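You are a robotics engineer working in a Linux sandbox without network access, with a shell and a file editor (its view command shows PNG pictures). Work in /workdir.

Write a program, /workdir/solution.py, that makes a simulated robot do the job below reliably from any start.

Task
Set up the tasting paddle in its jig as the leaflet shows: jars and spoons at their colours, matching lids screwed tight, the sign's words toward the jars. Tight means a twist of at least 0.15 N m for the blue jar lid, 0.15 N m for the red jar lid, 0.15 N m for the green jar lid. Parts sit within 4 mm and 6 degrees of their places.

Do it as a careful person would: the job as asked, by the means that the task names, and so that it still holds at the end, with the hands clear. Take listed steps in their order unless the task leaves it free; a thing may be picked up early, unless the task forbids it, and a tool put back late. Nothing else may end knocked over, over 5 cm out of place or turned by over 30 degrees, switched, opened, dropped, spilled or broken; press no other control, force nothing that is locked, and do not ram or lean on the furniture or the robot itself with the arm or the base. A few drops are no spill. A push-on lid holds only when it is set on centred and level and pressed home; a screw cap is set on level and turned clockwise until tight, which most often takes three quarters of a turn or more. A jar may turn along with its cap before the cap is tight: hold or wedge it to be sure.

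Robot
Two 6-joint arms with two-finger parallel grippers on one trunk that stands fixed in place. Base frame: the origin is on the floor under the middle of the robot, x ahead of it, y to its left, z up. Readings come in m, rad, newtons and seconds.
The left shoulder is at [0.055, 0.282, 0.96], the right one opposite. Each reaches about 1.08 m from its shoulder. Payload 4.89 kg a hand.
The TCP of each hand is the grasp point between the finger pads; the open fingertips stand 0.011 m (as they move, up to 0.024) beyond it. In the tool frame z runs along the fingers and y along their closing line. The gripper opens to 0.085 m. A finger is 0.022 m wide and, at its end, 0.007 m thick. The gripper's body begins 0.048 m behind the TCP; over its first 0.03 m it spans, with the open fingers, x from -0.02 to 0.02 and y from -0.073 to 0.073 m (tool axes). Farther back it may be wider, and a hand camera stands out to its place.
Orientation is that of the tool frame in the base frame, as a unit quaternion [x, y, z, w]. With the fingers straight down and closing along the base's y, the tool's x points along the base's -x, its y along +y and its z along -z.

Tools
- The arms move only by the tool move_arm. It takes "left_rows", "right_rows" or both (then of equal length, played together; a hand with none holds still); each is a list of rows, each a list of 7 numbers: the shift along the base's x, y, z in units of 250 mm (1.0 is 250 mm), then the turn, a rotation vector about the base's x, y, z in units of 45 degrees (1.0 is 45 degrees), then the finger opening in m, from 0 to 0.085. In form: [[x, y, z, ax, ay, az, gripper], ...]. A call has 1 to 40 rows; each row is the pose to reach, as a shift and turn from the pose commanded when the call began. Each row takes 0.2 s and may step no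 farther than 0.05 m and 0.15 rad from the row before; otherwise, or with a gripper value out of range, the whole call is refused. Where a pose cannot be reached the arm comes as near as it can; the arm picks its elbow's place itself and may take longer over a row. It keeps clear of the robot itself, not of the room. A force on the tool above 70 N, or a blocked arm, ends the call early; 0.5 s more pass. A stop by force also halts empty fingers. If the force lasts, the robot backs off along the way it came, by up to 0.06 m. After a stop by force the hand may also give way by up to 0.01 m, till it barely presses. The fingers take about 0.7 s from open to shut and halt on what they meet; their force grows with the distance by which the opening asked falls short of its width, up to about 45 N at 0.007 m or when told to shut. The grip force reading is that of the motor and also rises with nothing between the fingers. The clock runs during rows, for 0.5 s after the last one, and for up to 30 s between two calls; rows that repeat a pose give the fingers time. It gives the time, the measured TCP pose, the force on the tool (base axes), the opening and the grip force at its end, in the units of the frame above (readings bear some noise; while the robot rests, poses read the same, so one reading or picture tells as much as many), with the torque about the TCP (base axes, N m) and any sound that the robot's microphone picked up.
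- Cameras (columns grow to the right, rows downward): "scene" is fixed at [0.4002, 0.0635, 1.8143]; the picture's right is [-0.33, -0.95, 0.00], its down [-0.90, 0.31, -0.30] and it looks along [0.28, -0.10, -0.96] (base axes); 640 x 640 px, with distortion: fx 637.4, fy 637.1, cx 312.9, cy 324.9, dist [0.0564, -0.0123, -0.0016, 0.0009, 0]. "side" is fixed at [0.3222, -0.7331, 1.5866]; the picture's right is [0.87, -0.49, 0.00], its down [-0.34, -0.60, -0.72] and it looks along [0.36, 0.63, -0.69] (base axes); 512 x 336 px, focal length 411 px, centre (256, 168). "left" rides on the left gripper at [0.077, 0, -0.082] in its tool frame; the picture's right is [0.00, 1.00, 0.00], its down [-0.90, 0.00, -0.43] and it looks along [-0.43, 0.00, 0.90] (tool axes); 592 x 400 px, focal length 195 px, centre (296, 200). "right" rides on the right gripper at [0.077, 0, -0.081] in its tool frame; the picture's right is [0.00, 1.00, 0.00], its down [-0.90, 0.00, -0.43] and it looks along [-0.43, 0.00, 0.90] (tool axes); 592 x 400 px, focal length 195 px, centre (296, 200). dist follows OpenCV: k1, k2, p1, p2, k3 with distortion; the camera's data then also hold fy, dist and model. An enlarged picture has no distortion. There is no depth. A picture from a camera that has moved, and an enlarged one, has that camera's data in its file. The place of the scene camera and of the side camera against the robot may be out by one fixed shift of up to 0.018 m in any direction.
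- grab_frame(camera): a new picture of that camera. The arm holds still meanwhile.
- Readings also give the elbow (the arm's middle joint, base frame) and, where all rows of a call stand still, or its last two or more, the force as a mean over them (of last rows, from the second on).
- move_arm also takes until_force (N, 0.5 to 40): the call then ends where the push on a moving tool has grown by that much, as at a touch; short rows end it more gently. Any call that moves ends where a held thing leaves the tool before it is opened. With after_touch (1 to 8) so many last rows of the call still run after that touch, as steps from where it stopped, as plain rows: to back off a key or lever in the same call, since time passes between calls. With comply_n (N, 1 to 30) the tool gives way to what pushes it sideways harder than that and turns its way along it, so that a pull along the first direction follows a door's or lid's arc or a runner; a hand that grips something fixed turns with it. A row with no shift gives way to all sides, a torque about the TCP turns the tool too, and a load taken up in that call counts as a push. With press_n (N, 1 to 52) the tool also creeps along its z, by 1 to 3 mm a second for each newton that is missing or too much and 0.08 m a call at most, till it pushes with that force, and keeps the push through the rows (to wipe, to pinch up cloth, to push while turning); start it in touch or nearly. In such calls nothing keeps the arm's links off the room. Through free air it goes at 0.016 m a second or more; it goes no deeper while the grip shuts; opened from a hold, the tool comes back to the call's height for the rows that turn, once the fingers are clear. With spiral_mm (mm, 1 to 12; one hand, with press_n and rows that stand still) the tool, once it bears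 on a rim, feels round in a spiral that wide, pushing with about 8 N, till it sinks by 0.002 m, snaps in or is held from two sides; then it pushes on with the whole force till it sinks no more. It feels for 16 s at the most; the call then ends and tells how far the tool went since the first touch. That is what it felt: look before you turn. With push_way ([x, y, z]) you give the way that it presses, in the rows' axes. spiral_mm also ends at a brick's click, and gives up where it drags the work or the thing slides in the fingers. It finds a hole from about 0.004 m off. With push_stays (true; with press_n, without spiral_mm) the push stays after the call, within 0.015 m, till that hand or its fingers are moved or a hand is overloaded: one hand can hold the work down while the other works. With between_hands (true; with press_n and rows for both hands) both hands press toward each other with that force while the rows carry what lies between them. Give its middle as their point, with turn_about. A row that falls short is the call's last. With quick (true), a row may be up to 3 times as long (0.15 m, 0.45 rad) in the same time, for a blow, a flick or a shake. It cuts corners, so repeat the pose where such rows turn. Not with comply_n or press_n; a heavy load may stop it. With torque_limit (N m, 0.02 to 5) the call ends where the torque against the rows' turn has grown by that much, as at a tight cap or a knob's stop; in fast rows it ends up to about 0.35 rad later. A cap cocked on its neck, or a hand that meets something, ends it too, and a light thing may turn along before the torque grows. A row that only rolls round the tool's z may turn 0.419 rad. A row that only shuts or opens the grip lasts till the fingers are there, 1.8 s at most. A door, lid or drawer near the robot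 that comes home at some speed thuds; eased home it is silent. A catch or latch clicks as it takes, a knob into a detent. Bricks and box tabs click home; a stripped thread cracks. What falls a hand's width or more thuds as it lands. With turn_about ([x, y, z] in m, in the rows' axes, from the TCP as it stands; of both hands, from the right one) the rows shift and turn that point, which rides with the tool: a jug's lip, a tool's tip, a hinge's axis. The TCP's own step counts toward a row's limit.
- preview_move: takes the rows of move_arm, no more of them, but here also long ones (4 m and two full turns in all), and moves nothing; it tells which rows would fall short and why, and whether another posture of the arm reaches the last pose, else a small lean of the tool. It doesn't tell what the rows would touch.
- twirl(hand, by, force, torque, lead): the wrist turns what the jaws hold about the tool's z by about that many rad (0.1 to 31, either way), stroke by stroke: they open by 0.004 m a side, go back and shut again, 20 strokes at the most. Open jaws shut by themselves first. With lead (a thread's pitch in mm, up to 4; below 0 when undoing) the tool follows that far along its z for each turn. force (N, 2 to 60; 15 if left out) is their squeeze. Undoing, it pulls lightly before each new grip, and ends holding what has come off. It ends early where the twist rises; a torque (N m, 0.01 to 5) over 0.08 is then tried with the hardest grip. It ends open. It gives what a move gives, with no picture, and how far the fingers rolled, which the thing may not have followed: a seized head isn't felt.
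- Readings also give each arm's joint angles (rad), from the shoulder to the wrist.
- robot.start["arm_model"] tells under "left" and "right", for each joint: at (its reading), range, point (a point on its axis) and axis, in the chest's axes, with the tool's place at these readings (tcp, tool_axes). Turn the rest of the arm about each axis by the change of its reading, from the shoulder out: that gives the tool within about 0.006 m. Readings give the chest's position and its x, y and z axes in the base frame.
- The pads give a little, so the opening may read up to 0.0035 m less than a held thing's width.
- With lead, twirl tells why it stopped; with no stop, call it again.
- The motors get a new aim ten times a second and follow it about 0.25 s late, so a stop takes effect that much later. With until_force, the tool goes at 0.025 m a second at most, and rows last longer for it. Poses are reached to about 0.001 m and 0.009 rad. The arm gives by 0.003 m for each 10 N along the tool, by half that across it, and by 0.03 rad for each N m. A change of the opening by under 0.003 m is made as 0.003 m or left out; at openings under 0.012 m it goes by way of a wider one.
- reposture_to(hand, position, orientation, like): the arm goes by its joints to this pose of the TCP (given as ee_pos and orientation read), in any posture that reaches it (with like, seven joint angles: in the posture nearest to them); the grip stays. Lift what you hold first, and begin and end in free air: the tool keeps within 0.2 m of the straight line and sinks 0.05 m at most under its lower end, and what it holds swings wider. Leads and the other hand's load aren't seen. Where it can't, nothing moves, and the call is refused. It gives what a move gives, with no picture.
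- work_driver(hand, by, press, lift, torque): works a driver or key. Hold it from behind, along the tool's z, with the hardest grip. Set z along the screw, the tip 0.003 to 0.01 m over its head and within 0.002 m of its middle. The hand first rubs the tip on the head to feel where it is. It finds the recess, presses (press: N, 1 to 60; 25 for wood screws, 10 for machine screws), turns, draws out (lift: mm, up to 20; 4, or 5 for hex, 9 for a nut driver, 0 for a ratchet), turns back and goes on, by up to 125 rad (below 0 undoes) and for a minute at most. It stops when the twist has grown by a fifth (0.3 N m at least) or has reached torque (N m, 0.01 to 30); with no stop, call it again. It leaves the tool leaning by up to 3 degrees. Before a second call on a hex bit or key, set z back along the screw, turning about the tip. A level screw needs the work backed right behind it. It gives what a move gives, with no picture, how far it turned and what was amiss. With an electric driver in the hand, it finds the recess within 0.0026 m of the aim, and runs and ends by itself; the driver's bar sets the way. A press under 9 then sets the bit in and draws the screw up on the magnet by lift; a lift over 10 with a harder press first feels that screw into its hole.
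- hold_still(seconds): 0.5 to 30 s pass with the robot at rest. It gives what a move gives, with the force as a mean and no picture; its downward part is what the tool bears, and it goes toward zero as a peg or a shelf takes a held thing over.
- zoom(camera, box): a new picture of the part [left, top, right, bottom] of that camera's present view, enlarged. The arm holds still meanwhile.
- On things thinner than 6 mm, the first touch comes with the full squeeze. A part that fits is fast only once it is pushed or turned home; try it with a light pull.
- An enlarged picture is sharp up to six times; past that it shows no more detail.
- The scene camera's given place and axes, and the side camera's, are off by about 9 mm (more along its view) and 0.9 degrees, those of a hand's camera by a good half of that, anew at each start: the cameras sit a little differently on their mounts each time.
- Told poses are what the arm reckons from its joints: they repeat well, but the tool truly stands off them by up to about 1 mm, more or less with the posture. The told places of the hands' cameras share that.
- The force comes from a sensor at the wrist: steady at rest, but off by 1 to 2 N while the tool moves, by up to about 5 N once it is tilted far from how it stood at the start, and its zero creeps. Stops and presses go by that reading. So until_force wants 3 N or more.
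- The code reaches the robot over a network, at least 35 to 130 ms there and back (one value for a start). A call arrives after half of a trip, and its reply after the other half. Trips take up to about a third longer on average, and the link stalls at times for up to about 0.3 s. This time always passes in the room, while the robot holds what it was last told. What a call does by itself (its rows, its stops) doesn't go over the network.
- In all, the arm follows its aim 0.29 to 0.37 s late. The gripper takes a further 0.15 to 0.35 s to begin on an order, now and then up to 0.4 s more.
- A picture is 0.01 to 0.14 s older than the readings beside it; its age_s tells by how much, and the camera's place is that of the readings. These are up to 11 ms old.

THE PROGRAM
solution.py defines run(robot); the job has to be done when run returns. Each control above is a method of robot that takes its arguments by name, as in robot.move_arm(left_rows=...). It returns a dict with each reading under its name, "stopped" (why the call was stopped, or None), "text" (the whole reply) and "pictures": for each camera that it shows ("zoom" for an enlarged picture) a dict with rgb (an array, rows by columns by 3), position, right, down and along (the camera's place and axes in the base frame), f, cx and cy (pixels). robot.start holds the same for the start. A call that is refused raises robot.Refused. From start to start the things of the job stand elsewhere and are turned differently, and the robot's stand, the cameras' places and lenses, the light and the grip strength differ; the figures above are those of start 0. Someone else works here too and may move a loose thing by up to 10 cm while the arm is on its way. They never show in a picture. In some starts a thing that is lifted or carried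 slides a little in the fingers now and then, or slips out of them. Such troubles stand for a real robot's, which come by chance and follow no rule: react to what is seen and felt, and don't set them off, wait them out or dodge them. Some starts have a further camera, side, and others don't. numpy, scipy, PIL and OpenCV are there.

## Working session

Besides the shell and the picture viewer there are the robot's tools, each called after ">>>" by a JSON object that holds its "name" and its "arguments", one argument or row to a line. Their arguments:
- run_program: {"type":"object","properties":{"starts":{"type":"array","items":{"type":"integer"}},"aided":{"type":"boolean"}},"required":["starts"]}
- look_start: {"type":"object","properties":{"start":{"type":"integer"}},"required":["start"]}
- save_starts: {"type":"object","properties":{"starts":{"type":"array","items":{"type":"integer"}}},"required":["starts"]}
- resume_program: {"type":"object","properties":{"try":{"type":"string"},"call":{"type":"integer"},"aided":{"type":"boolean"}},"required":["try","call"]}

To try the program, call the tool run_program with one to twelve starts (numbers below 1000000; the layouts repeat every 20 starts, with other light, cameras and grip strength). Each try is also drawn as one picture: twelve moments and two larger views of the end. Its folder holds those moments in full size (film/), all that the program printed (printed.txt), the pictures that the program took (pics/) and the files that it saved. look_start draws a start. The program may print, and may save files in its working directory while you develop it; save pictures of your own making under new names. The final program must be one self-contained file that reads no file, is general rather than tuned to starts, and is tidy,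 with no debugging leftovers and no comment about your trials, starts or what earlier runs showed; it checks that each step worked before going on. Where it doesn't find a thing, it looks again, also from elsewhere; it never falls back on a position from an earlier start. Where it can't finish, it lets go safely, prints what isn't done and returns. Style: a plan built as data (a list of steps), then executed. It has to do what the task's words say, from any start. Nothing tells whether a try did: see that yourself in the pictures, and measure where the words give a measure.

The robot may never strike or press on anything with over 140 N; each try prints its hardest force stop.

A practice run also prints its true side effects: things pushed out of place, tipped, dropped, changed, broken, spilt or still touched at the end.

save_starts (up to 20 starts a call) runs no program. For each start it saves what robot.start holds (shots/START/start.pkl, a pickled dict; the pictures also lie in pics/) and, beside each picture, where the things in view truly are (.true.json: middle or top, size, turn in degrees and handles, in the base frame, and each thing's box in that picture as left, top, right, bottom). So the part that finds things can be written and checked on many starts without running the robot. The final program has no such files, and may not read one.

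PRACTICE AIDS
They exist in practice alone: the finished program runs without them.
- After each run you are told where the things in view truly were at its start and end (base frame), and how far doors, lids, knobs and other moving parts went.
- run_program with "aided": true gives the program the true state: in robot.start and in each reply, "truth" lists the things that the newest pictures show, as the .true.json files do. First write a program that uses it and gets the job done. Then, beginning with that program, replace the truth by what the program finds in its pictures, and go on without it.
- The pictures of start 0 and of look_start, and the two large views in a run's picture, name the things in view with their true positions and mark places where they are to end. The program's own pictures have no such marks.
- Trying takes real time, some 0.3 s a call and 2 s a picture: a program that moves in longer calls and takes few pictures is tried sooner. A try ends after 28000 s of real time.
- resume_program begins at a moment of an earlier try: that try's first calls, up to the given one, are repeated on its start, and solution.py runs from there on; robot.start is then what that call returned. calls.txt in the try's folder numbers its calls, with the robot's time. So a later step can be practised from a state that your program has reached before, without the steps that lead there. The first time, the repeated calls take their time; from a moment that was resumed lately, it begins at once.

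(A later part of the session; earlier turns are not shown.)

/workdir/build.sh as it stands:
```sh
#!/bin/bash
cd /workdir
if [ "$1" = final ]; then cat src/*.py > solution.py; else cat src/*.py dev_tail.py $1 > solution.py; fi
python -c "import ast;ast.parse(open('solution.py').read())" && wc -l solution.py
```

```bash
cd /workdir && ./build.sh final && grep -n -i -E "pickle|open\(|truth|import |trial|start [0-9]" solution.py; sed -n 1,560p solution.py
```

```text
1670 solution.py
9:from collections import namedtuple
10:from functools import lru_cache
11:from itertools import combinations, islice, permutations, product
13:import cv2
14:import numpy as np
15:from scipy.spatial import ConvexHull
16:from scipy.spatial.transform import Rotation
513:    def misses(trial):
515:                for view, placed, m, swell in zip(views, placing(trial[:count]), matches, trial[count:])]
"""Set up the tasting paddle: jars, lids, spoons and sign, in the leaflet's order.

The paddle is found by its coloured labels and serves to calibrate both hand cameras. Loose parts are found by
fitting their outlines to pairs of pictures. Each part is taken with a grasp that suits both its place and its
seat, measured in the fingers against the paddle, lowered by touch and looked at again once it is let go. A part
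that is moved or dropped is looked for and taken anew. A lid is tightened while the hand wedges its jar against
the recess, until the wrist feels enough twist. PLAN, at the end, lists the steps.
"""
from collections import namedtuple
from functools import lru_cache
from itertools import combinations, islice, permutations, product

import cv2
import numpy as np
from scipy.spatial import ConvexHull
from scipy.spatial.transform import Rotation

DEG = np.pi / 180
X, Y, Z = np.eye(3)


class Trouble(Exception):
    """A step did not work out; the message says how."""


class DeadEnd(Trouble):
    """A trouble that trying again at once won't mend."""


# ---------------------------------------------------------------- geometry
# A pose is a 4 x 4 matrix. Lengths are in m and angles in rad.

def pose(place=(0, 0, 0), axes=None):
    matrix = np.eye(4)
    matrix[:3, 3] = place
    if axes is not None:
        matrix[:3, :3] = axes
    return matrix


def shift(x=0.0, y=0.0, z=0.0):
    return pose((x, y, z))


def turn(vector):
    return pose(axes=cv2.Rodrigues(np.asarray(vector, float))[0])


def nudge(six):
    """The pose of a shift (first three numbers) and a rotation vector."""
    return pose(six[:3]) @ turn(six[3:])


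def rotation_vector(axes):
    return Rotation.from_matrix(axes[:3, :3]).as_rotvec()


def carry(matrix, points):
    return np.asarray(points, float) @ matrix[:3, :3].T + matrix[:3, 3]


def inverse(matrix):
    return pose(-matrix[:3, 3] @ matrix[:3, :3], matrix[:3, :3].T)


def length(vector):
    return float(np.linalg.norm(vector))


def unit(vector):
    return vector / max(length(vector), 1e-12)


def tilt_of(matrix):
    return float(np.arccos(np.clip(matrix[2, 2], -1, 1)))


def yaw_of(matrix):
    return float(np.arctan2(matrix[1, 0] - matrix[0, 1], matrix[0, 0] + matrix[1, 1]))


def ring(radius, height, angles):
    return np.stack([radius * np.cos(angles), radius * np.sin(angles), np.full(len(angles), height)], 1)


def pointing(yaw=0.0, lean=0.0):
    """The tool pointing down, turned by yaw and leant about its closing line away from its camera."""
    return turn(Z * yaw) @ turn(Y * (np.pi - lean))


def box(xs, ys, zs):
    return np.array(list(product(xs, ys, zs)), float)


def block(half_x, half_y, low, high):
    return box((-half_x, half_x), (-half_y, half_y), (low, high))


def drum(radius, low, high):
    return np.vstack([ring(radius / np.cos(15 * DEG), height, np.arange(12) * 30 * DEG) for height in (low, high)])


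def skin(bodies, spacing):
    """Points spread over the faces of convex bodies."""
    points = []
    for corners in bodies:
        for a, b, c in corners[ConvexHull(corners).simplices]:
            count = int(max(length(a - b), length(b - c), length(c - a)) / spacing) + 1
            i, j = np.triu_indices(count + 1)
            points.append(a + np.outer(i, b - a) / count + np.outer(count - j, c - a) / count)
    points = np.vstack(bodies + points)
    thinned = np.unique(np.round(points / spacing), axis=0, return_index=True)[1]
    return np.vstack(bodies + [points[thinned]])


class Solids:
    """Convex bodies, each given by its corners."""

    def __init__(self, bodies):
        faces = [np.unique(ConvexHull(corners).equations.round(6), axis=0) for corners in bodies]
        self.firsts = np.cumsum([0] + [len(each) for each in faces[:-1]])
        self.faces = np.vstack(faces).astype(np.float32)

    def heights(self, points):
        return self.faces[:, :3] @ np.asarray(points, np.float32).reshape(-1, 3).T + self.faces[:, 3:]

    def gap(self, points):
        """The least distance of the points from the bodies, on the safe side; below zero inside."""
        heights = self.heights(points)
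        return float(min(each.max(0).min() for each in np.split(heights, self.firsts[1:])))

    def hide(self, eye, points, margin=0.0):
        """Which points the bodies hide from the eye."""
        near, far = self.heights(points) - margin, self.heights(eye) - margin
        crossing = near / np.where(near == far, 1e-9, near - far)
        enter = np.maximum.reduceat(np.where(near > 0, np.where(far > 0, 2, crossing), 0), self.firsts)
        leave = np.minimum.reduceat(np.where(far > 0, crossing, 1), self.firsts)
        return (enter < leave).any(0)


# ---------------------------------------------------------------- the arms

WIDE_OPEN = 0.085
FREE_JOINTS = [0, 1, 3, 4, 5, 6]


def fingertip(opening):
    """How far the fingertips stand beyond the TCP."""
    return float(np.sqrt(0.057 ** 2 - (opening / 2 - 0.0062) ** 2) - 0.033)


def hand_pieces(opening):
    """The fingers, the gripper's body and its fittings as convex bodies in the tool's frame."""
    face, tip = opening / 2, fingertip(opening)
    elbow = 0.064 + 0.012 * opening / WIDE_OPEN
    back = face + 0.0135
    pad = [(face, tip), (face + 0.007, tip), (back, tip - 0.006), (back, tip - 0.04), (face, tip - 0.04)]
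    knuckle = [(face, tip - 0.04), (face + 0.031, tip - 0.044), (elbow, tip - 0.09), (elbow, -0.095), (0.004, -0.095)]
    fingers = [np.array([(x, y * side, z) for x in (-half, half) for y, z in profile])
               for half, profile in ((0.011, pad), (0.0195, knuckle)) for side in (-1, 1)]
    return fingers + [block(0.02, 0.03, -0.095, -0.048), drum(0.041, -0.2, -0.08),
                      box((-0.062, -0.035), (-0.02, 0.02), (-0.073, -0.12)),
                      box((0.03, 0.1), (-0.018, 0.018), (-0.078, -0.125))]


@lru_cache(maxsize=None)
def hand_points(millimetres):
    pieces = hand_pieces(millimetres / 1000)
    return np.vstack([skin(pieces[:2], 0.005), skin(pieces[2:], 0.011)])


class Arm:
    """One arm: its kinematics, its camera, the pose last asked of it and its moves."""

    def __init__(self, robot, side):
        self.robot, self.side = robot, side
        self.sign = 1 if side == "left" else -1
        self.reading = robot.start
        self.model = {key: np.array(robot.start["arm_model"][side][key], float)
                      for key in ("at", "range", "point", "axis", "tcp", "tool_axes")}
        self.chest = pose(robot.start["chest position"], np.array(robot.start["chest axes"]).T)
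        self.goal = self.measured
        self.grip = min(self.opening, WIDE_OPEN)
        self.lens = View(robot.start["pictures"][side])
        self.mount = inverse(self.goal) @ self.lens.pose
        self.mount_error, self.white = np.eye(4), np.ones(3)
        self.rest = shift(0.45, 0.5 * self.sign, 1.05) @ pointing()
        self.load = None        # the part in the fingers, and its pose in the tool's frame
        self.origin = None      # where that part was lifted from; None once it is on its thread

    def read(self, name):
        return np.array(self.reading[f"{self.side}_{name}"], float)

    @property
    def measured(self):
        return pose(self.read("ee_pos"), Rotation.from_quat(self.read("orientation")).as_matrix())

    @property
    def opening(self):
        return float(self.read("opening"))

    @property
    def joints(self):
        return self.read("joint angles")

    def forward(self, joints):
        """The tool's pose, and a point on and the direction of each joint's axis."""
        link, points, axes = self.chest, [], []
        for point, axis, angle in zip(self.model["point"], self.model["axis"], joints - self.model["at"]):
            points.append(carry(link, point))
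            axes.append(link[:3, :3] @ axis)
            step = turn(axis * angle)
            step[:3, 3] = point - step[:3, :3] @ point
            link = link @ step
        return link @ pose(self.model["tcp"], self.model["tool_axes"].T), np.array(points), np.array(axes)

    def solve(self, target, spare=0.35):
        """Joint angles for a tool pose, with some angle to spare before elbow or wrist are straight, or None."""
        joints = self.model["at"].copy()
        joints[6] = joints[0] + self.sign * yaw_of(target @ inverse(pointing()))
        for _ in range(14):
            tool, points, axes = self.forward(joints)
            miss = np.r_[target[:3, 3] - tool[:3, 3], rotation_vector(target @ inverse(tool))]
            if length(miss) < 5e-4:
                low, high = self.model["range"][FREE_JOINTS].T
                inside = np.all((joints[FREE_JOINTS] > low + 0.1) & (joints[FREE_JOINTS] < high - 0.1))
                return joints if inside and joints[3] > spare and np.sin(joints[5]) > spare else None
            jacobian = np.vstack([np.cross(axes, tool[:3, 3] - points).T, axes.T])[:, FREE_JOINTS]
            step = np.linalg.solve(jacobian.T @ jacobian + 1e-4 * np.eye(6), jacobian.T @ miss)
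            joints[FREE_JOINTS] += step * min(1.0, 0.6 / np.abs(step).max())
            joints[3] = max(joints[3], 0.1)
        return None

    def spine(self, joints):
        """Points along the middle of the links, from the elbow to the gripper."""
        tool, points, _ = self.forward(joints)
        corners = [*points[3:6], carry(tool, -0.242 * Z), carry(tool, -0.15 * Z)]
        return np.vstack([np.linspace(start, end, int(length(end - start) / 0.04) + 2)
                          for start, end in zip(corners, corners[1:])])

    def points(self, opening=None):
        """Points on the hand and on what it holds, in the tool's frame."""
        points = hand_points(round(1000 * (self.opening if opening is None else opening)))
        return points if self.load is None else np.vstack([points, carry(self.load[1], self.load[0].points)])

    def aim(self, target, yaw, slant, distance):
        """The tool pose in which the camera looks down at a point at a slant, past the fingers."""
        sight = self.mount[:3, :3] @ unit(np.array([0, -0.25, 1]))
        tool = pointing(yaw, slant - np.arctan2(-sight[0], sight[2]))
        return pose(target - tool[:3, :3] @ (self.mount[:3, 3] + sight * distance)) @ tool

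    def look(self, target, radius):
        """An enlarged picture of what lies within a radius of a point."""
        local = carry(inverse(self.goal @ self.mount @ self.mount_error), target)
        half = self.lens.size / 2 * np.clip(2 * radius * self.lens.focal[1] / local[2] / self.lens.size[1], 1 / 6, 1)
        middle = np.clip(self.lens.pixels(local), half, self.lens.size - half)
        reply = self.robot.zoom(camera=self.side, box=[int(round(k)) for k in (*(middle - half), *(middle + half))])
        view = View(reply["pictures"]["zoom"], self.mount_error, self.white)
        view.hands = [carry(self.goal, piece) for piece in hand_pieces(self.opening)[:5]]
        return view

    def rows(self, poses):
        """Poses as the rows of a call."""
        rows, last = [], np.zeros(3)
        for each in poses:
            spin = rotation_vector(each[:3, :3] @ self.goal[:3, :3].T)
            other = spin - 2 * np.pi * unit(spin)
            last = other if length(other - last) < length(spin - last) else spin
            rows.append([*((each[:3, 3] - self.goal[:3, 3]) / 0.25).tolist(), *(last / (45 * DEG)).tolist(), self.grip])
        return {f"{self.side}_rows": rows}

    def can_play(self, poses):
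        """Whether the robot can follow the poses without falling short or meeting itself."""
        some = [poses[k] for k in np.linspace(0, len(poses) - 1, min(len(poses), 40)).round().astype(int)]
        return "every row is in reach" in self.robot.preview_move(**self.rows(some))["text"]

    def play(self, poses, **options):
        """Follow the poses. Gives the reason of an early stop, or None."""
        for first in range(0, len(poses), 40):
            batch = poses[first:first + 40]
            self.reading = self.robot.move_arm(**self.rows(batch), **options)
            stopped, self.goal = self.reading["stopped"], batch[-1].copy()
            if "press_n" in options:
                self.goal[2, 3] = self.measured[2, 3]
            miss = inverse(self.goal) @ self.measured
            astray = length(miss[:3, 3]) > 0.015
            off = length(miss[:3, 3]) > 0.0015 or length(rotation_vector(miss)) > 0.8 * DEG
            if stopped or astray or off and "press_n" not in options:
                self.goal = self.measured
            if stopped or astray:
                return stopped or "the arm fell short"
        return None

    @staticmethod
    def line(start, end, step=0.035, angle_step=0.11):
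        """Poses from start to end that begin and end gently and turn the way the wrist allows."""
        down = inverse(pointing())
        yaws = [yaw_of(each @ down) for each in (start, end)]
        leans = [turn(-Z * yaw) @ pose(axes=each[:3, :3]) for yaw, each in zip(yaws, (start, end))]
        between = rotation_vector(leans[1] @ inverse(leans[0]))
        way, swing = end[:3, 3] - start[:3, 3], yaws[1] - yaws[0]
        span = max(length(way) / step, (abs(swing) + length(between)) / angle_step)
        count = int(np.ceil(1.25 * span)) + 1
        speeds = np.minimum(1, np.minimum(np.arange(1, count + 1), np.arange(count, 0, -1)) / max(1, count / 5))
        return [pose(start[:3, 3] + way * t) @ turn(Z * (yaws[0] + swing * t)) @ turn(between * t) @ leans[0]
                for t in np.cumsum(speeds) / speeds.sum()]

    def go(self, end, step=0.035, **options):
        poses = self.line(self.goal, end, step)
        return self.play(poses + poses[-1:], **options)

        if abs(opening - self.grip) > 1e-4:
            self.grip = float(opening)
            self.play([self.goal] * 2)

    def close_on(self, width):
        """Shut the fingers. Gives whether they hold something of that width."""
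        self.set_grip(0.0)
        return abs(self.opening - width) < min(0.005, 0.6 * width)


# ---------------------------------------------------------------- pictures

COLOUR_LEVELS = {"blue": 0.17, "red": 0.45, "green": 0.09}      # from here on a pixel shows the colour
RANGES = {"blue": (-0.2, 0.55), "red": (-0.1, 0.85), "green": (-0.35, 0.5), "amber": (-0.1, 0.8)}
EITHER_WAY = "shade"        # the map of edges that may be darker or lighter inside
REACHES = (0.004, 0.003, 0.002, 0.0014, 0.001)      # how far a fit looks for edges, round by round
GOOD_FIT = 0.6              # the share of an outline that must meet edges


class View:
    """A picture with its camera's pose and lens, and maps of how well each pixel shows a colour."""

    def __init__(self, picture, mount_error=None, white=(1.0, 1.0, 1.0)):
        self.rgb, self.white = picture["rgb"], np.float32(white)
        self.size = np.array(self.rgb.shape[1::-1])
        axes = np.stack([picture[name] for name in ("right", "down", "along")], 1)
        self.told = pose(picture["position"], Rotation.from_matrix(axes).as_matrix())
        self.pose = self.told if mount_error is None else self.told @ mount_error
        self.focal = np.array([picture["f"], picture.get("fy") or picture["f"]], float)
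        self.centre = np.array([picture["cx"], picture["cy"]], float) - 0.5
        self.dist = picture.get("dist")
        self.hands = []
        self.screen = None
        self.maps = {}

    @property
    def eye(self):
        return self.pose[:3, 3]

    def pixels(self, local):
        """Where points given in the camera's frame show."""
        flat = local[..., :2] / np.maximum(local[..., 2:], 1e-3)
        if self.dist is not None:
            k1, k2, p1, p2, k3 = self.dist
            x, y = np.moveaxis(np.clip(flat, -1.5, 1.5), -1, 0)
            r2 = x * x + y * y
            radial = 1 + r2 * (k1 + r2 * (k2 + r2 * k3))
            flat = np.stack([x * radial + 2 * p1 * x * y + p2 * (r2 + 2 * x * x),
                             y * radial + p1 * (r2 + 2 * y * y) + 2 * p2 * x * y], -1)
        return flat * self.focal + self.centre

    def project(self, points):
        return self.pixels(carry(inverse(self.pose), points))

    def on_level(self, pixels, height):
        """The points at a height that pixels look at."""
        wanted = np.asarray(pixels, float)
        local = np.concatenate([(wanted - self.centre) / self.focal, np.ones(wanted.shape[:-1] + (1,))], -1)
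        for _ in range(4):
            local[..., :2] += (wanted - self.pixels(local)) / self.focal
        rays = local @ self.pose[:3, :3].T
        return self.eye + rays * ((height - self.eye[2]) / np.minimum(rays[..., 2:], -1e-3))

    def frames(self, pixels):
        return np.all((pixels >= 1) & (pixels <= self.size - 2), -1)

    def sees(self, points):
        seen = self.frames(self.project(points))
        return seen if self.screen is None else seen & ~self.screen.hide(self.eye, points)

    def map(self, name):
        """Maps built from ratios of the colour channels, so that shadows leave them nearly alone."""
        if not self.maps:
            smooth = cv2.GaussianBlur(self.rgb.astype(np.float32) / self.white, (0, 0), 0.8)
            red, green, blue = cv2.split(np.log(smooth + 8))
            hues = {"blue": np.minimum(blue - red, 2 * (blue - green)),
                    "green": np.minimum(green - red, 2 * (green - blue)),
                    "red": red - green - np.maximum(green - blue, 0),
                    "amber": np.minimum(green - blue, 2 * (red - green))}
            self.maps = {hue: np.clip(values, *RANGES[hue]) for hue, values in hues.items()}
            self.maps["dark"] = self.maps[EITHER_WAY] = -(red + green + blue) / 3
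        return self.maps[name]

    def sample(self, name, pixels):
        return cv2.remap(self.map(name), pixels.astype(np.float32), None, cv2.INTER_LINEAR,
                         borderMode=cv2.BORDER_REPLICATE)

    def blobs(self, colour, height, known=None):
        """The middle pixel and the area (m2) of each patch of a colour that the known solids don't cover."""
        mask = cv2.GaussianBlur(self.map(colour), (0, 0), 1.0) > COLOUR_LEVELS[colour]
        if known is not None:
            for first in range(0, len(rows), 5000):
                r, c = rows[first:first + 5000], columns[first:first + 5000]
                mask[r, c] = ~known.hide(self.eye, self.on_level(np.stack([c, r], 1), height - 0.03), 0.004)
        scale = length(self.on_level(self.size / 2, height) - self.eye) / self.focal[0]
        kernel = np.ones((2 * int(0.002 / scale) + 3,) * 2, np.uint8)
        mask = cv2.morphologyEx(mask.astype(np.uint8), cv2.MORPH_CLOSE, kernel)
        _, _, sizes, middles = cv2.connectedComponentsWithStats(mask)
        depths = carry(inverse(self.pose), self.on_level(middles[1:], height))[:, 2]
        areas = sizes[1:, cv2.CC_STAT_AREA] * (depths / self.focal[0]) ** 2
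        return [(middles[1 + k], areas[k]) for k in np.argsort(-areas) if areas[k] > 4e-5]


class Outline:
    """Points along a thing's edges, with the edge's direction, the way out, and the map that drops there."""

    def __init__(self):
        self.channels = np.zeros(0, "U6")
        self.points = self.along = self.outward = np.zeros((0, 3))

    def add(self, channel, points, along, outward):
        self.channels = np.append(self.channels, [channel] * len(points))
        self.points = np.vstack([self.points, points])
        self.along = np.vstack([self.along, np.broadcast_to(along, points.shape)])
        self.outward = np.vstack([self.outward, np.broadcast_to(outward, points.shape)])

    def segment(self, channel, start, end, outward, spacing=0.003):
        start, end = np.array(start, float), np.array(end, float)
        count = max(2, round(length(end - start) / spacing))
        parts = (np.arange(count) + 1) / (count + 1)
        self.add(channel, start + np.outer(parts, end - start), unit(end - start), outward)

    def rectangle(self, channel, middle, half_a, half_b):
        for along, out in ((half_a, half_b), (half_a, -half_b), (half_b, half_a), (half_b, -half_a)):
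            self.segment(channel, middle + out - along, middle + out + along, unit(out))

    def arc(self, channel, radius, height, angles, outward):
        """outward: the radial and the axial part of the way out."""
        radial = ring(1, 0, angles)
        self.add(channel, ring(radius, height, angles), np.cross(Z, radial), outward[0] * radial + outward[1] * Z)

    def flanks(self, channel, radius, low, high, eye):
        """The two straight edges with which a cylinder shows to the eye."""
        facing, half = facing_side(radius, eye)
        for point in ring(radius, 0, np.array([facing - half, facing + half])):
            self.segment(channel, point + Z * low, point + Z * high, unit(point), 0.002)


def facing_side(radius, eye):
    """The middle and half the width, as angles, of a cylinder's side that faces the eye."""
    return np.arctan2(eye[1], eye[0]), np.arccos(radius / max(length(eye[:2]), radius))


def trace(view, outline, placed):
    """The outline's points in sight: their maps, places, pixels, ways out in the picture and m per pixel."""
    seen = view.sees(carry(view.pose @ placed, outline.points))
    local = carry(placed, outline.points[seen])
    spots = view.pixels(local)
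    tangents, ways_out = (view.pixels(local + 1e-4 * way[seen] @ placed[:3, :3].T) - spots
                          for way in (outline.along, outline.outward))
    normals = tangents[:, ::-1] * [1, -1] / np.maximum(np.linalg.norm(tangents, axis=1, keepdims=True), 1e-9)
    normals *= np.where(np.sum(normals * ways_out, 1) < 0, -1, 1)[:, None]
    return outline.channels[seen], outline.points[seen], spots, normals, np.maximum(local[:, 2], 0.02) / view.focal[0]


def contrast(view, model, where, shifts):
    """For each shift of a thing from a pose, how much more of its colour lies inside its outline than outside."""
    placed = inverse(view.pose) @ where
    channels, _, spots, normals, scales = trace(view, model.outline(inverse(placed)[:3, 3]), placed)
    moves = view.project(where[:3, 3] + shifts) - view.project(where[:3, 3])
    across = normals * 0.002 / scales[:, None]
    total = np.zeros(len(shifts))
    for channel in set(channels) - {EITHER_WAY}:
        inside, outside = (view.sample(channel, (spots + way)[channels == channel][:, None] + moves)
                           for way in (-across, across))
        total += (inside - outside).sum(0) / RANGES[channel][1]
    return total / max(len(spots), 20)


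def match_edges(view, outline, placed, reach):
    """For each outline point in sight, the edge found within reach (m) across it."""
    channels, points, spots, normals, scales = trace(view, outline, placed)
    span = max(3.0, reach * view.focal[0] / max(placed[2, 3], 0.05))
    steps = np.arange(-int(span) - 2, int(span) + 3)
    lines = spots[:, None] + steps[:, None] * normals[:, None]
    profiles = np.zeros(lines.shape[:2])
    for channel in set(channels):
        profiles[channels == channel] = view.sample(channel, lines[channels == channel])
    drops = (profiles[:, :-4] + profiles[:, 1:-3] - profiles[:, 3:-1] - profiles[:, 4:]) / 2
    drops = np.where((channels == EITHER_WAY)[:, None], np.abs(drops), drops)
    steps = steps[2:-2]
    merit = np.minimum(drops, 0.3 + 0.3 * drops) * np.exp(-(steps / span) ** 2)
    best = np.clip(np.argmax(merit, 1), 1, len(steps) - 2)
    before, peak, after = (drops[np.arange(len(best)), best + k] for k in (-1, 0, 1))
    offsets = steps[best] + np.clip((after - before) / np.maximum(2 * (2 * peak - before - after), 1e-6), -1, 1)
    return {"points": points, "targets": spots + offsets[:, None] * normals, "normals": normals,
            "scales": scales, "weights": np.clip((peak - 0.04) / 0.12, 0, 1)}


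def fit_edges(views, outline_for, placing, spreads, reaches):
    """Fit a model's edges to pictures, in each of which all edges may also lie a little too far out or in.

    placing(numbers) gives the model's pose in each view's camera frame, and spreads how far each number may
    be from zero. Gives the numbers, and for each view the share of the points in sight that met an edge.
    """
    count = len(spreads)
    spreads = np.r_[spreads, [0.15 / view.focal[0] for view in views]]
    numbers = np.zeros(len(spreads))

    def misses(trial):
        return [np.sum((view.pixels(carry(placed, m["points"])) - m["targets"]) * m["normals"], 1) * m["scales"] + swell
                for view, placed, m, swell in zip(views, placing(trial[:count]), matches, trial[count:])]

    for reach in reaches:
        matches = [match_edges(view, outline_for(inverse(placed)[:3, 3]), placed, reach)
                   for view, placed in zip(views, placing(numbers[:count]))]
        trust = np.concatenate([m["weights"] for m in matches])
        now = np.concatenate(misses(numbers))
        slopes = np.stack([np.concatenate(misses(numbers + 1e-6 * e)) - now for e in np.eye(len(numbers))], 1) / 1e-6
        for limit in (1.2 * reach, 0.9 * reach, 0.7 * reach, 0.5 * reach):
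            weights = trust * np.clip(1 - (now / limit) ** 2, 0, 1) ** 2 / (0.7 * reach) ** 2
            step = -np.linalg.solve(slopes.T @ (slopes * weights[:, None]) + np.diag(spreads ** -2),
                                    slopes.T @ (weights * now) + numbers / spreads ** 2)
            numbers, now = numbers + step, now + slopes @ step
    met = [(np.abs(miss) < np.maximum(0.0006, m["scales"])) & (m["weights"] > 0.25)
           for miss, m in zip(misses(numbers), matches)]
    return numbers[:count], [each.sum() / max(len(each), 20) for each in met]


def fit_pose(model, views, guess, spreads, reaches, frame=None):
    """A thing's pose near a guess, and how well it fits in each view. The spreads are along the frame's axes."""
    frame = pose(guess[:3, 3]) if frame is None else frame
    befores, after = [inverse(view.pose) @ frame for view in views], inverse(frame) @ guess

    def placing(numbers):
        moved = nudge(numbers) @ after
        return [before @ moved for before in befores]

    numbers, shares = fit_edges(views, model.outline, placing, spreads, reaches)
    return frame @ nudge(numbers) @ after, shares


# ---------------------------------------------------------------- the things

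PADDLE_LEVEL = 0.774                            # about the height of the paddle's top
TABLE, BOARD, SEAT = -0.034, -0.026, -0.016     # the table, the board and the seats' floors, from that top
JAR_TOP = 0.036                                 # of a seated jar, with or without its lid
ROW_PITCH, LABEL_X = 0.078, -0.0513
PITCH = 0.004                                   # of the lids' thread, which is one turn long
ALL_ROUND = np.arange(-180, 180, 15) * DEG
UPSIDE_DOWN = turn(Y * np.pi)


class Paddle:
    """The paddle. Its frame sits in the middle of its top, with the labels toward -x."""

    def __init__(self, where, colours):
```

```bash
cd /workdir && sed -n 560,1045p solution.py
```

```text
    def __init__(self, where, colours):
        self.pose = where
        self.rows = dict(zip(colours, (ROW_PITCH, 0.0, -ROW_PITCH)))

    @classmethod
    def find(cls, view):
        """Try any two coloured patches as its labels; the rest of its outline must show around them."""
        spots = {colour: [view.on_level(middle, PADDLE_LEVEL) for middle, area in view.blobs(colour, PADDLE_LEVEL)
                          if 2e-4 < area < 1.6e-3] for colour in COLOUR_LEVELS}
        best, found = GOOD_FIT, None
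        for colours, (first, second) in product(permutations(COLOUR_LEVELS), combinations(range(3), 2)):
            for left, right in product(spots[colours[first]], spots[colours[second]]):
                way = unit(left - right)
                if way[1] < 0.5 or abs(length(left - right) - ROW_PITCH * (second - first)) > 0.008:
                    continue
                paddle = cls(pose(left, np.stack([np.cross(way, Z), way, Z], 1)), colours)
                guess = paddle.pose @ shift(-LABEL_X, -paddle.rows[colours[first]])
                where, (share,) = fit_pose(paddle, [view], guess, [0.01] * 5 + [0.05], (0.008, 0.006) + REACHES[:3])
                if share > best:
                    middle = view.on_level(view.project(where[:3, 3]), PADDLE_LEVEL)
                    paddle.pose = pose(middle) @ turn(Z * yaw_of(where))
                    best, found = share, paddle
        return found

    def at(self, x, y, z):
        return carry(self.pose, (x, y, z))

    def white(self, view):
        """The colour cast with which a view shows the white board in front of the paddle."""
        grid = box(np.linspace(-0.15, -0.09, 5), np.linspace(-0.15, 0.15, 15), (BOARD,))
        spots = view.project(carry(self.pose, grid))
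        columns, rows = spots[view.frames(spots)].astype(int).T
        shades = view.rgb[rows, columns] + 1.0
        return shades / shades.mean(1, keepdims=True)

    def outline(self, eye):
        edges = Outline()
        for colour, y in self.rows.items():
            edges.rectangle(colour, np.array([LABEL_X, y, 0]), X * 0.0075, Y * 0.031)
            edges.rectangle(colour, np.array([0.0105, y - 0.034, 0]), X * 0.0025, Y * 0.007)
            edges.rectangle("dark", np.array([0.018, y - 0.034, 0]), X * 0.003, Y * 0.0065)
        edges.rectangle("dark", np.array([0.048, 0, 0]), X * 0.003, Y * 0.0455)
        for out, half, run in ((X, 0.065, Y * 0.115), (-X, 0.065, Y * 0.115),
                               (Y, 0.135, X * 0.045), (-Y, 0.135, X * 0.045)):
            if eye @ out < half:
                edges.segment("dark", out * half - run, out * half + run, out, 0.006)
        return edges

    def patches(self, colour):
        """The label and the tag of a colour."""
        y = self.rows[colour]
        return [carry(self.pose @ shift(LABEL_X, y), block(0.0075, 0.031, -0.001, 0)),
                carry(self.pose @ shift(0.0105, y - 0.034), block(0.0025, 0.007, -0.001, 0))]

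    def bodies(self):
        """The paddle and its jig."""
        return [carry(self.pose, each) for each in (block(0.065, 0.135, TABLE, 0), block(0.075, 0.145, TABLE, -0.01))]

    def ground(self, point):
        """The height of the paddle, the board or the table under a point."""
        x, y, _ = carry(inverse(self.pose), point)
        on_paddle, on_board = abs(x) < 0.065 and abs(y) < 0.135, -0.195 < x < 0.125 and abs(y) < 0.37
        return self.pose[2, 3] + (0 if on_paddle else BOARD if on_board else TABLE)

    def surroundings(self):
        """The board, the table, and the space in which the leaflet stands."""
        leaflet = np.vstack([box((0.135, 0.5), (-0.35, 0.35), (TABLE,)), box((0.21, 0.5), (-0.35, 0.35), (0.25,))])
        return [carry(self.pose, each) for each in (box((-0.185, 0.115), (-0.36, 0.36), (TABLE, BOARD)),
                                                    box((-0.26, 0.6), (-1, 1), (-0.1, TABLE)), leaflet)]


def tipped(height, tilt, every):
    """Ways of resting, tilted toward all sides, with the middle at a height above the board."""
    return [turn(Z * yaw) @ shift(z=height) @ turn(Y * tilt) for yaw in ALL_ROUND[::every]]


def sideways(height):
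    """Lying with the top toward the right, and toward the left."""
    return tipped(height, 90 * DEG, 6)[1::2]


class Part:
    """A loose part. Its frame sits in its middle, with z upward once it is in place."""

    good_fit = 0.58     # the share of its outline that must show
    turns = [0.0]       # about its z, that leave it the same
    stances = []        # in which it can be left on the board
    holder = None       # in which it stands at first
    sink = -SEAT        # how deep it goes into its seat

    def __init__(self, colour):
        self.colour = colour
        self.name = f"{colour} {type(self).__name__.lower()}"
        self.pose = self.last_seen = None
        self.slot = None    # its pose when upright in its holder
        self.seated = False
        self.taken = []     # the arms and grasps with which it has been taken so far
        self.points = skin(self.pieces, 0.006)

    def home(self, paddle):
        """Where the part is to end."""
        return self.seat(paddle)

    def stands_in_slot(self, where):
        return self.holder is not None and tilt_of(where) < 10 * DEG

    def lose(self):
        """Note that the part is no longer where it was last seen."""
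        self.last_seen, self.pose = self.pose[:3, 3], None

    def bodies(self, where=None):
        return [carry(self.pose if where is None else where, piece) for piece in self.pieces]


def grasp(yaw, lean, width, lowest):
    """The tool's pose over an origin, with the fingers reaching down to a given height."""
    pivot = lowest + 0.008 * np.cos(lean) + 0.011 * abs(np.sin(lean))
    return shift(z=pivot) @ pointing(yaw, lean) @ shift(z=0.008 - fingertip(width))


class RoundPart(Part):
    turns = ALL_ROUND
    headroom = 0.05     # how much higher the hand must be able to reach with it

    def grasps(self):
        """Tool poses in the part's frame, each with its width and cost: from the top, then from the bottom."""
        for lean in self.leans:
            yield grasp(0, lean * DEG, self.width, self.lowest), self.width, abs(lean) / 15
        for lean in (45, -45):
            yield UPSIDE_DOWN @ grasp(0, lean * DEG, self.width, self.lowest), self.width, 6

    def seat(self, paddle):
        return paddle.pose @ shift(-0.0162, paddle.rows[self.colour], self.seat_height)

    @staticmethod
    def leeway(guess):
        """The spreads and the reaches for a fit that begins at a guess."""
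        return [0.005] * 3 + [0.15] * 3, REACHES

    @staticmethod
    def tidy(where):
        """The same place and axis with y level; what stands nearly flat stands flat."""
        if np.sin(tilt_of(where)) < np.sin(7 * DEG):
            return pose(where[:3, 3]) @ (np.eye(4) if where[2, 2] > 0 else UPSIDE_DOWN)
        axis = where[:3, 2]
        level = unit(np.cross(Z, axis))
        return pose(where[:3, 3], np.stack([np.cross(level, axis), level, axis], 1))


class Jar(RoundPart):
    pieces = [drum(0.022, -0.025, 0.025)]
    width, half_height, seat_height, good_fit = 0.044, 0.025, SEAT + 0.025, 0.55
    stances = [shift(z=0.025)] + sideways(0.022)
    rests = [shift(z=0.025), shift(z=0.017)] + tipped(0.022, 17 * DEG, 3) + tipped(0.018, 90 * DEG, 1)
    lowest, leans = -0.003, (0, 10, -10, 20, -20, 30, -30, 45, -45, 55, -55, 90, -90)
    band = (-0.0074, 0.0092)
    top, bottom = (0.0173, 0.0232), (0.02, -0.0228)     # radius and height of the ends of its filling

    def outline(self, eye):
        edges = Outline()
        facing, half = facing_side(0.022, eye)
        front = facing + np.linspace(-0.85, 0.85, 21) * half
        edges.arc(self.colour, 0.022, self.band[0], front, (0, -1))
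        edges.arc(self.colour, 0.022, self.band[1], front, (0, 1))
        edges.flanks(self.colour, 0.022, *self.band, eye)
        if abs(eye[2]) > 0.04:
            end, out = self.top if eye[2] > 0 else self.bottom, (1, np.sign(eye[2]))
            edges.arc("amber", *end, facing + np.pi + np.linspace(-1.3, 1.3, 13), out)
            edges.arc(EITHER_WAY, *end, facing + np.linspace(-1.9, 1.9, 21), out)
        if abs(eye[2]) < 0.7 * length(eye[:2]):
            edges.flanks("amber", self.top[0], 0.016, 0.023, eye)
            edges.flanks("amber", self.bottom[0], -0.02, -0.01, eye)
        return edges


class Lid(RoundPart):
    pieces = [drum(0.023, -0.007, 0.007)]
    width, half_height, seat_height, sink = 0.046, 0.007, SEAT + 0.051, 0.0
    stances = [shift(z=0.007)] + sideways(0.023)
    rests = [shift(z=0.007), shift(z=-0.001)] + tipped(0.005, 18 * DEG, 3) + tipped(0.023, 90 * DEG, 2)
    lowest, leans = -0.004, (0, 10, -10, 20, -20, 30, -30, 45, -45)
    # The radius and the height of its round edges; the last one is inside.
    top, shoulder, rim, floor = (0.0215, 0.007), (0.023, 0.0055), (0.023, -0.007), (0.0202, 0.0048)

    def home(self, paddle):
        return self.seat(paddle) @ shift(z=-PITCH)

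    def outline(self, eye):
        edges = Outline()
        facing, half = facing_side(0.023, eye)
        back, steep, up = facing + np.pi, length(eye[:2]) < abs(eye[2]), np.sign(eye[2])
        near, far = (self.shoulder, self.rim) if up > 0 else (self.rim, self.shoulder)
        edges.arc(self.colour, *(self.top if up > 0 and not steep else near),
                  back + np.linspace(-0.7, 0.7, 23) * (np.pi - half), (1, up))
        edges.arc(self.colour, *near, back + np.array([-0.95, -0.87, 0.87, 0.95]) * (np.pi - half), (1, up))
        if half > 0.5:
            edges.arc(self.colour, *far, facing + np.linspace(-0.9, 0.9, 25) * half, (1, -up))
            edges.flanks(self.colour, 0.023, -0.007, 0.005, eye)
        if abs(eye[2]) > 0.04:
            edges.arc(EITHER_WAY, *near, facing + np.linspace(-1.0, 1.0, 13), (1, up))
        if eye[2] < -0.04:
            edges.arc(EITHER_WAY, *self.floor, back + np.linspace(-0.9, 0.9, 27), (1, 0))
        return edges


class FlatPart(Part):
    headroom = 0.12

    def grasps(self):
        """Tool poses in the part's frame, each with its width and cost: by the faces, from the top."""
        for lean, yaw in product((0, 10, -10, 20, -20, 30, -30, 40, -40, 50, -50), (90, -90)):
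            yield grasp(yaw * DEG, lean * DEG, self.width, self.lowest), self.width, abs(lean) / 15

    def leeway(self, guess):
        """Little for one that stands in a slot, much for one that has fallen."""
        if self.stands_in_slot(guess):
            return [0.005] * 3 + [0.04, 0.04, 0.15], REACHES
        return [0.02] * 3 + [0.4] * 3, (0.014, 0.011, 0.008, 0.006) + REACHES

    @staticmethod
    def tidy(where):
        return where


class Spoon(FlatPart):
    bowl = [(0.0036, 0.0495), (0.0091, 0.042), (0.012, 0.031), (0.0092, 0.021)]
    pieces = [block(0.0025, 0.006, -0.0495, 0.02),
              np.array([(x, y * side, z) for y, z in bowl for side in (-1, 1) for x in (-0.0025, 0.0025)])]
    holder = block(0.016, 0.031, -0.0495, -0.0315)
    width, half_height, lowest = 0.006, 0.0495, 0.017
    stances = sideways(0.003) + [stance @ turn(Z * 90 * DEG) for stance in sideways(0.012)]
    rests = [shift(z=0.0495)] + [rest @ turn(Z * roll * DEG) for rest in tipped(0.006, 90 * DEG, 1) for roll in (0, 90)]

    def grasps(self):
        """From the top if it stands. Flat or on edge: at a slant by the neck, or by the handle to lay it elsewhere."""
        yield from super().grasps()
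        for roll, width, neck in ((0, 0.012, 0.008), (-90, 0.005, 0.028)):
            lying = turn(Z * roll * DEG) @ turn(-Y * 90 * DEG)
            for lean in (-58, -45):
                yield shift(z=neck) @ lying @ grasp(0, lean * DEG, width, 0.0015), width, 4
            for lean, yaw in product((0, 25, -25), (0, 180)):
                yield shift(z=-0.012) @ lying @ grasp(yaw * DEG, lean * DEG, width, 0.0015), width, 4 + abs(lean) / 15

    @staticmethod
    def tidy(where):
        """Of a fallen spoon's two alike poses, the one with -x or y up; what lies nearly flat lies flat."""
        if tilt_of(where) > 10 * DEG and where[2, 0] > where[2, 1]:
            where = where @ turn(Z * np.pi)
        if where[2, 0] < -np.cos(12 * DEG):
            where = pose(where[:3, 3]) @ turn(np.cross(Z, where[:3, 0])) @ pose(axes=where[:3, :3])
        return where

    def seat(self, paddle):
        return paddle.pose @ shift(0.018, paddle.rows[self.colour] - 0.034, SEAT + self.half_height)

    def outline(self, eye):
        edges = Outline()
        for sx, sy in product((-1, 1), repeat=2):
            if (sx * eye[0] > 0.0025) != (sy * eye[1] > 0.006):
                corner = np.array([0.0025 * sx, 0.006 * sy, 0])
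                edges.segment(self.colour, corner - Z * 0.0495, corner + Z * 0.016, (sx, sy, 0))
        for out, half, run in ((X, 0.0025, Y * 0.006), (-X, 0.0025, Y * 0.006),
                               (Y, 0.006, X * 0.0025), (-Y, 0.006, X * 0.0025)):
            if (eye @ out > half) != (eye[2] < -0.0495):
                middle = out * half - Z * 0.0495
                edges.segment(self.colour, middle - run, middle + run, out - Z, 0.002)
        if abs(eye[0]) > 0.4 * length(eye):
            rim = np.array([(0, -y, z) for y, z in self.bowl[::-1]] + [(0, y, z) for y, z in self.bowl])
            for start, end in zip(rim, rim[1:]):
                edges.segment(self.colour, start, end, np.cross(X, end - start), 0.002)
        return edges


class Sign(FlatPart):
    """Its print is on the side toward -x."""

    pieces = [block(0.0025, 0.045, -0.0525, 0.0525)]
    holder = block(0.016, 0.066, -0.0525, -0.0345)
    width, half_height, lowest = 0.005, 0.0525, 0.022
    rests = tipped(0.0525, 0, 1) + tipped(0.002, 90 * DEG, 1)

    def __init__(self):
        super().__init__("red")
        self.name = "sign"

    def seat(self, paddle):
        return paddle.pose @ shift(0.048, 0, SEAT + self.half_height)

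    def outline(self, eye):
        edges = Outline()
        if -eye[0] > 0.15 * length(eye):
            edges.rectangle("red", np.array([-0.0026, 0, 0.0167]), Y * 0.042, Z * 0.0326)
        return edges


# ---------------------------------------------------------------- what stands where


class Bench:
    """The paddle, the loose parts and what the pictures tell of them."""

    def __init__(self, paddle):
        self.paddle = paddle
        self.parts = {part.name: part for part in
                      [kind(colour) for kind in (Lid, Spoon) for colour in COLOUR_LEVELS] + [Sign()] +
                      [Jar(colour) for colour in COLOUR_LEVELS]}

    def bodies(self, *left_out):
        """Whatever stands on the board or the table."""
        bodies = [] if self.paddle in left_out else self.paddle.bodies()
        for part in self.parts.values():
            if part.slot is not None:
                bodies.append(carry(part.slot, part.holder))
            if part.pose is not None and part not in left_out:
                bodies += part.bodies()
        return bodies

    def obstacles(self, *left_out):
        return Solids(self.paddle.surroundings() + self.bodies(*left_out))

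    def screen(self, views, *left_out):
        """Tell the views what may hide a thing in them."""
        for view in views:
            view.screen = Solids(view.hands + self.bodies(*left_out))

    def in_work_area(self, point):
        x, y, z = carry(inverse(self.paddle.pose), point)
        return -0.32 < x < 0.17 and abs(y) < 0.6 and TABLE - 0.01 < z < 0.1

    def in_seat(self, part):
        """Whether a part stands where only its seat can be holding it."""
        off = (part.pose - part.seat(self.paddle))[:3, 3]
        sunk = length(off[:2]) < 0.006 and abs(off[2]) < 0.008 and tilt_of(part.pose) < 10 * DEG
        return sunk or self.on_thread(part, part.pose)

    def on_thread(self, part, where):
        """Whether a pose puts a lid so far down on its jar that it must be screwed on."""
        off = (where - part.seat(self.paddle))[:3, 3]
        down = length(off[:2]) < 0.012 and -0.008 < off[2] < 0.001
        return isinstance(part, Lid) and down and tilt_of(where) < 10 * DEG

    def shown(self, part, view, where):
        """The share of a part's outline that the view would show."""
        points = part.outline(carry(inverse(where), view.eye)).points
        return view.sees(carry(where, points)).mean() if len(points) else 0.0

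    def settle(self, part, where):
        """Note where a part is, and the holder in which it must be standing."""
        part.pose = part.tidy(where)
        standing = self.paddle.ground(where[:3, 3]) + part.half_height
        if abs(part.pose[2, 2]) == 1 and abs(where[2, 3] - standing) < 0.006:
            part.pose[2, 3] = standing
        away = length((where[:3, 3] - part.seat(self.paddle)[:3, 3])[:2]) > 0.1
        if part.stands_in_slot(where) and away:
            foot = carry(where, part.holder.mean(0))
            part.slot = pose((*foot[:2], where[2, 3])) @ turn(Z * yaw_of(where))

    def fit_resting(self, part, views, guesses):
        """The best fit near any of the guesses, and its quality."""
        shifts = box(np.arange(-7, 8) * 0.002, np.arange(-7, 8) * 0.002, (0,))
        ranked = []
        for guess in guesses:
            scores = sum(contrast(view, part, guess, shifts) for view in views)
            ranked.append((scores.max(), pose(shifts[scores.argmax()]) @ guess))
        ranked.sort(key=lambda entry: -entry[0])
        if part.stands_in_slot(ranked[0][1]):
            for view in views:
                view.screen = Solids(view.hands + self.bodies(part) + [carry(ranked[0][1], part.holder)])
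        best, quality = None, -1.0
        for rank, (_, guess) in enumerate(ranked[:12]):
            if rank >= 4 and not 0.4 < quality < 0.8:
                break
            where, shares = fit_pose(part, views, guess, *part.leeway(guess))
            if np.mean(shares) > quality:
                best, quality = where, float(np.mean(shares))
        if isinstance(part, RoundPart) and quality > 0.4 and not self.on_thread(part, best):
            where, shares = fit_pose(part, views, best @ UPSIDE_DOWN, *part.leeway(best))
            flipped = where, float(np.mean(shares))
            return max((best, quality), flipped, key=lambda fit: self.evidence(part, views, *fit))
        return best, quality

    @staticmethod
    def evidence(part, views, where, quality):
        """By how many points the edges met outnumber those missed, with a bonus for facing as expected."""
        count = np.mean([len(part.outline(carry(inverse(where), view.eye)).points) for view in views])
        return count * (2 * quality - 1) + 4 * where[:3, 2] @ (Z if part.pose is None else part.pose[:3, 2])

    def guesses(self, part, view, pixel):
        """The ways in which a part could be resting to show as a patch around a pixel."""
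        seat = part.seat(self.paddle)
        if length(view.on_level(pixel, seat[2, 3]) - seat[:3, 3]) < 0.04:
            yield seat
        on_paddle = self.paddle.ground(view.on_level(pixel, self.paddle.pose[2, 3] + 0.02)) == self.paddle.pose[2, 3]
        for rest, level in product(part.rests, (BOARD, 0, JAR_TOP) if on_paddle else (BOARD,)):
            where = self.paddle.pose @ shift(z=level) @ rest
            where[:3, 3] = view.on_level(pixel, where[2, 3])
            edges = part.outline(carry(inverse(where), view.eye))
            if len(edges.points):
                middle = carry(where, edges.points[edges.channels == part.colour].mean(0))
                where[:3, 3] += view.on_level(pixel, middle[2]) - middle
                if self.in_work_area(where[:3, 3]):
                    yield where

    def refit(self, part, views):
        """Fit a part where it was last seen. Gives whether it is still there."""
        self.screen(views, part)
        rests = [] if part.stands_in_slot(part.pose) else part.rests[1:]
        guesses = [part.pose] + [pose(part.pose[:3, 3], rest[:3, :3]) for rest in rests]
        where, quality = self.fit_resting(part, views, guesses)
        if quality > part.good_fit:
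            self.settle(part, where)
        return quality > part.good_fit

    def observe(self, views):
        """Check the loose parts that the views should show, and find out what other coloured patches are."""
        unsure = []
        for part in self.parts.values():
            if part.seated:
                continue
            self.screen(views, part)
            if part.pose is not None and min(self.shown(part, view, part.pose) for view in views) > 0.6:
                if self.refit(part, views):
                    continue
                part.lose()
            unsure.append(part)
        for colour, view in product(COLOUR_LEVELS, views):
            while self.identify([part for part in unsure if part.colour == colour], view, views, unsure):
                pass

    def identify(self, candidates, view, views, unsure):
        """Find one of the candidates, all of one colour, among the patches that nothing known explains."""
        if not candidates:
            return False
        colour = candidates[0].colour
        found = [part for part in self.parts.values() if part.colour == colour and part.pose is not None]
        known = self.paddle.patches(colour) + [body for part in found for body in part.bodies()]
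        for pixel, _ in view.blobs(colour, self.paddle.pose[2, 3], Solids(known))[:6]:
            fits = []
            for part in candidates:
                self.screen(views, part)
                guesses = list(self.guesses(part, view, pixel))
                if guesses:
                    where, quality = self.fit_resting(part, views, guesses)
                    if quality > part.good_fit and min(self.shown(part, each, where) for each in views) > 0.4:
                        fits.append((quality, part, where))
            if fits:
                _, part, where = max(fits, key=lambda fit: fit[0])
                self.settle(part, where)
                unsure.remove(part)
                return True
        return False

    def follow(self, views):
        """Keep up with the paddle if it has been pushed a little, and anchor the views on it."""
        self.screen(views, self.paddle)
        where, shares = fit_pose(self.paddle, views, self.paddle.pose, (0.006, 0.006, 1e-4, 1e-4, 1e-4, 0.01),
                                 (0.012, 0.009, 0.006) + REACHES[:3])
        if np.mean(shares) > GOOD_FIT and length((where - self.paddle.pose)[:3, 3]) > 0.003:
            moved, self.paddle.pose = where @ inverse(self.paddle.pose), where
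            for part in self.parts.values():
                if part.seated:
                    part.pose = moved @ part.pose
        for view in views:
            self.anchor(view)

    def is_home(self, part, views):
        """Whether anchored views show a part where it is to end."""
        part.pose = part.home(self.paddle)
        self.screen(views, part)
        where, shares = fit_pose(part, views, part.pose, [0.003] * 3 + [0.05] * 3, REACHES)
        off = (where - part.pose)[:3, 3]
        down = off[2] < (PITCH / 2 if isinstance(part, Lid) else 0.003)
        return np.mean(shares) > 0.5 and down and length(off) < 0.004 and tilt_of(where) < 5 * DEG

    def anchor(self, view, in_the_way=()):
        """Put a view's pose right by the paddle, so that a part can be measured against its seat."""
        view.screen = Solids([*view.hands, *in_the_way, *self.bodies(self.paddle)])
        fits = [fit_pose(self.paddle, [view], self.paddle.pose, [spread] * 3 + [0.002] * 3, wider + REACHES)
                for spread, wider in ((0.0015, ()), (0.003, (0.009, 0.006)))]
        where, (share,) = max(fits, key=lambda fit: fit[1])
        if share > 0.4:
            view.pose = self.paddle.pose @ inverse(where) @ view.pose
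        return share > 0.4


# ---------------------------------------------------------------- moving and looking
```

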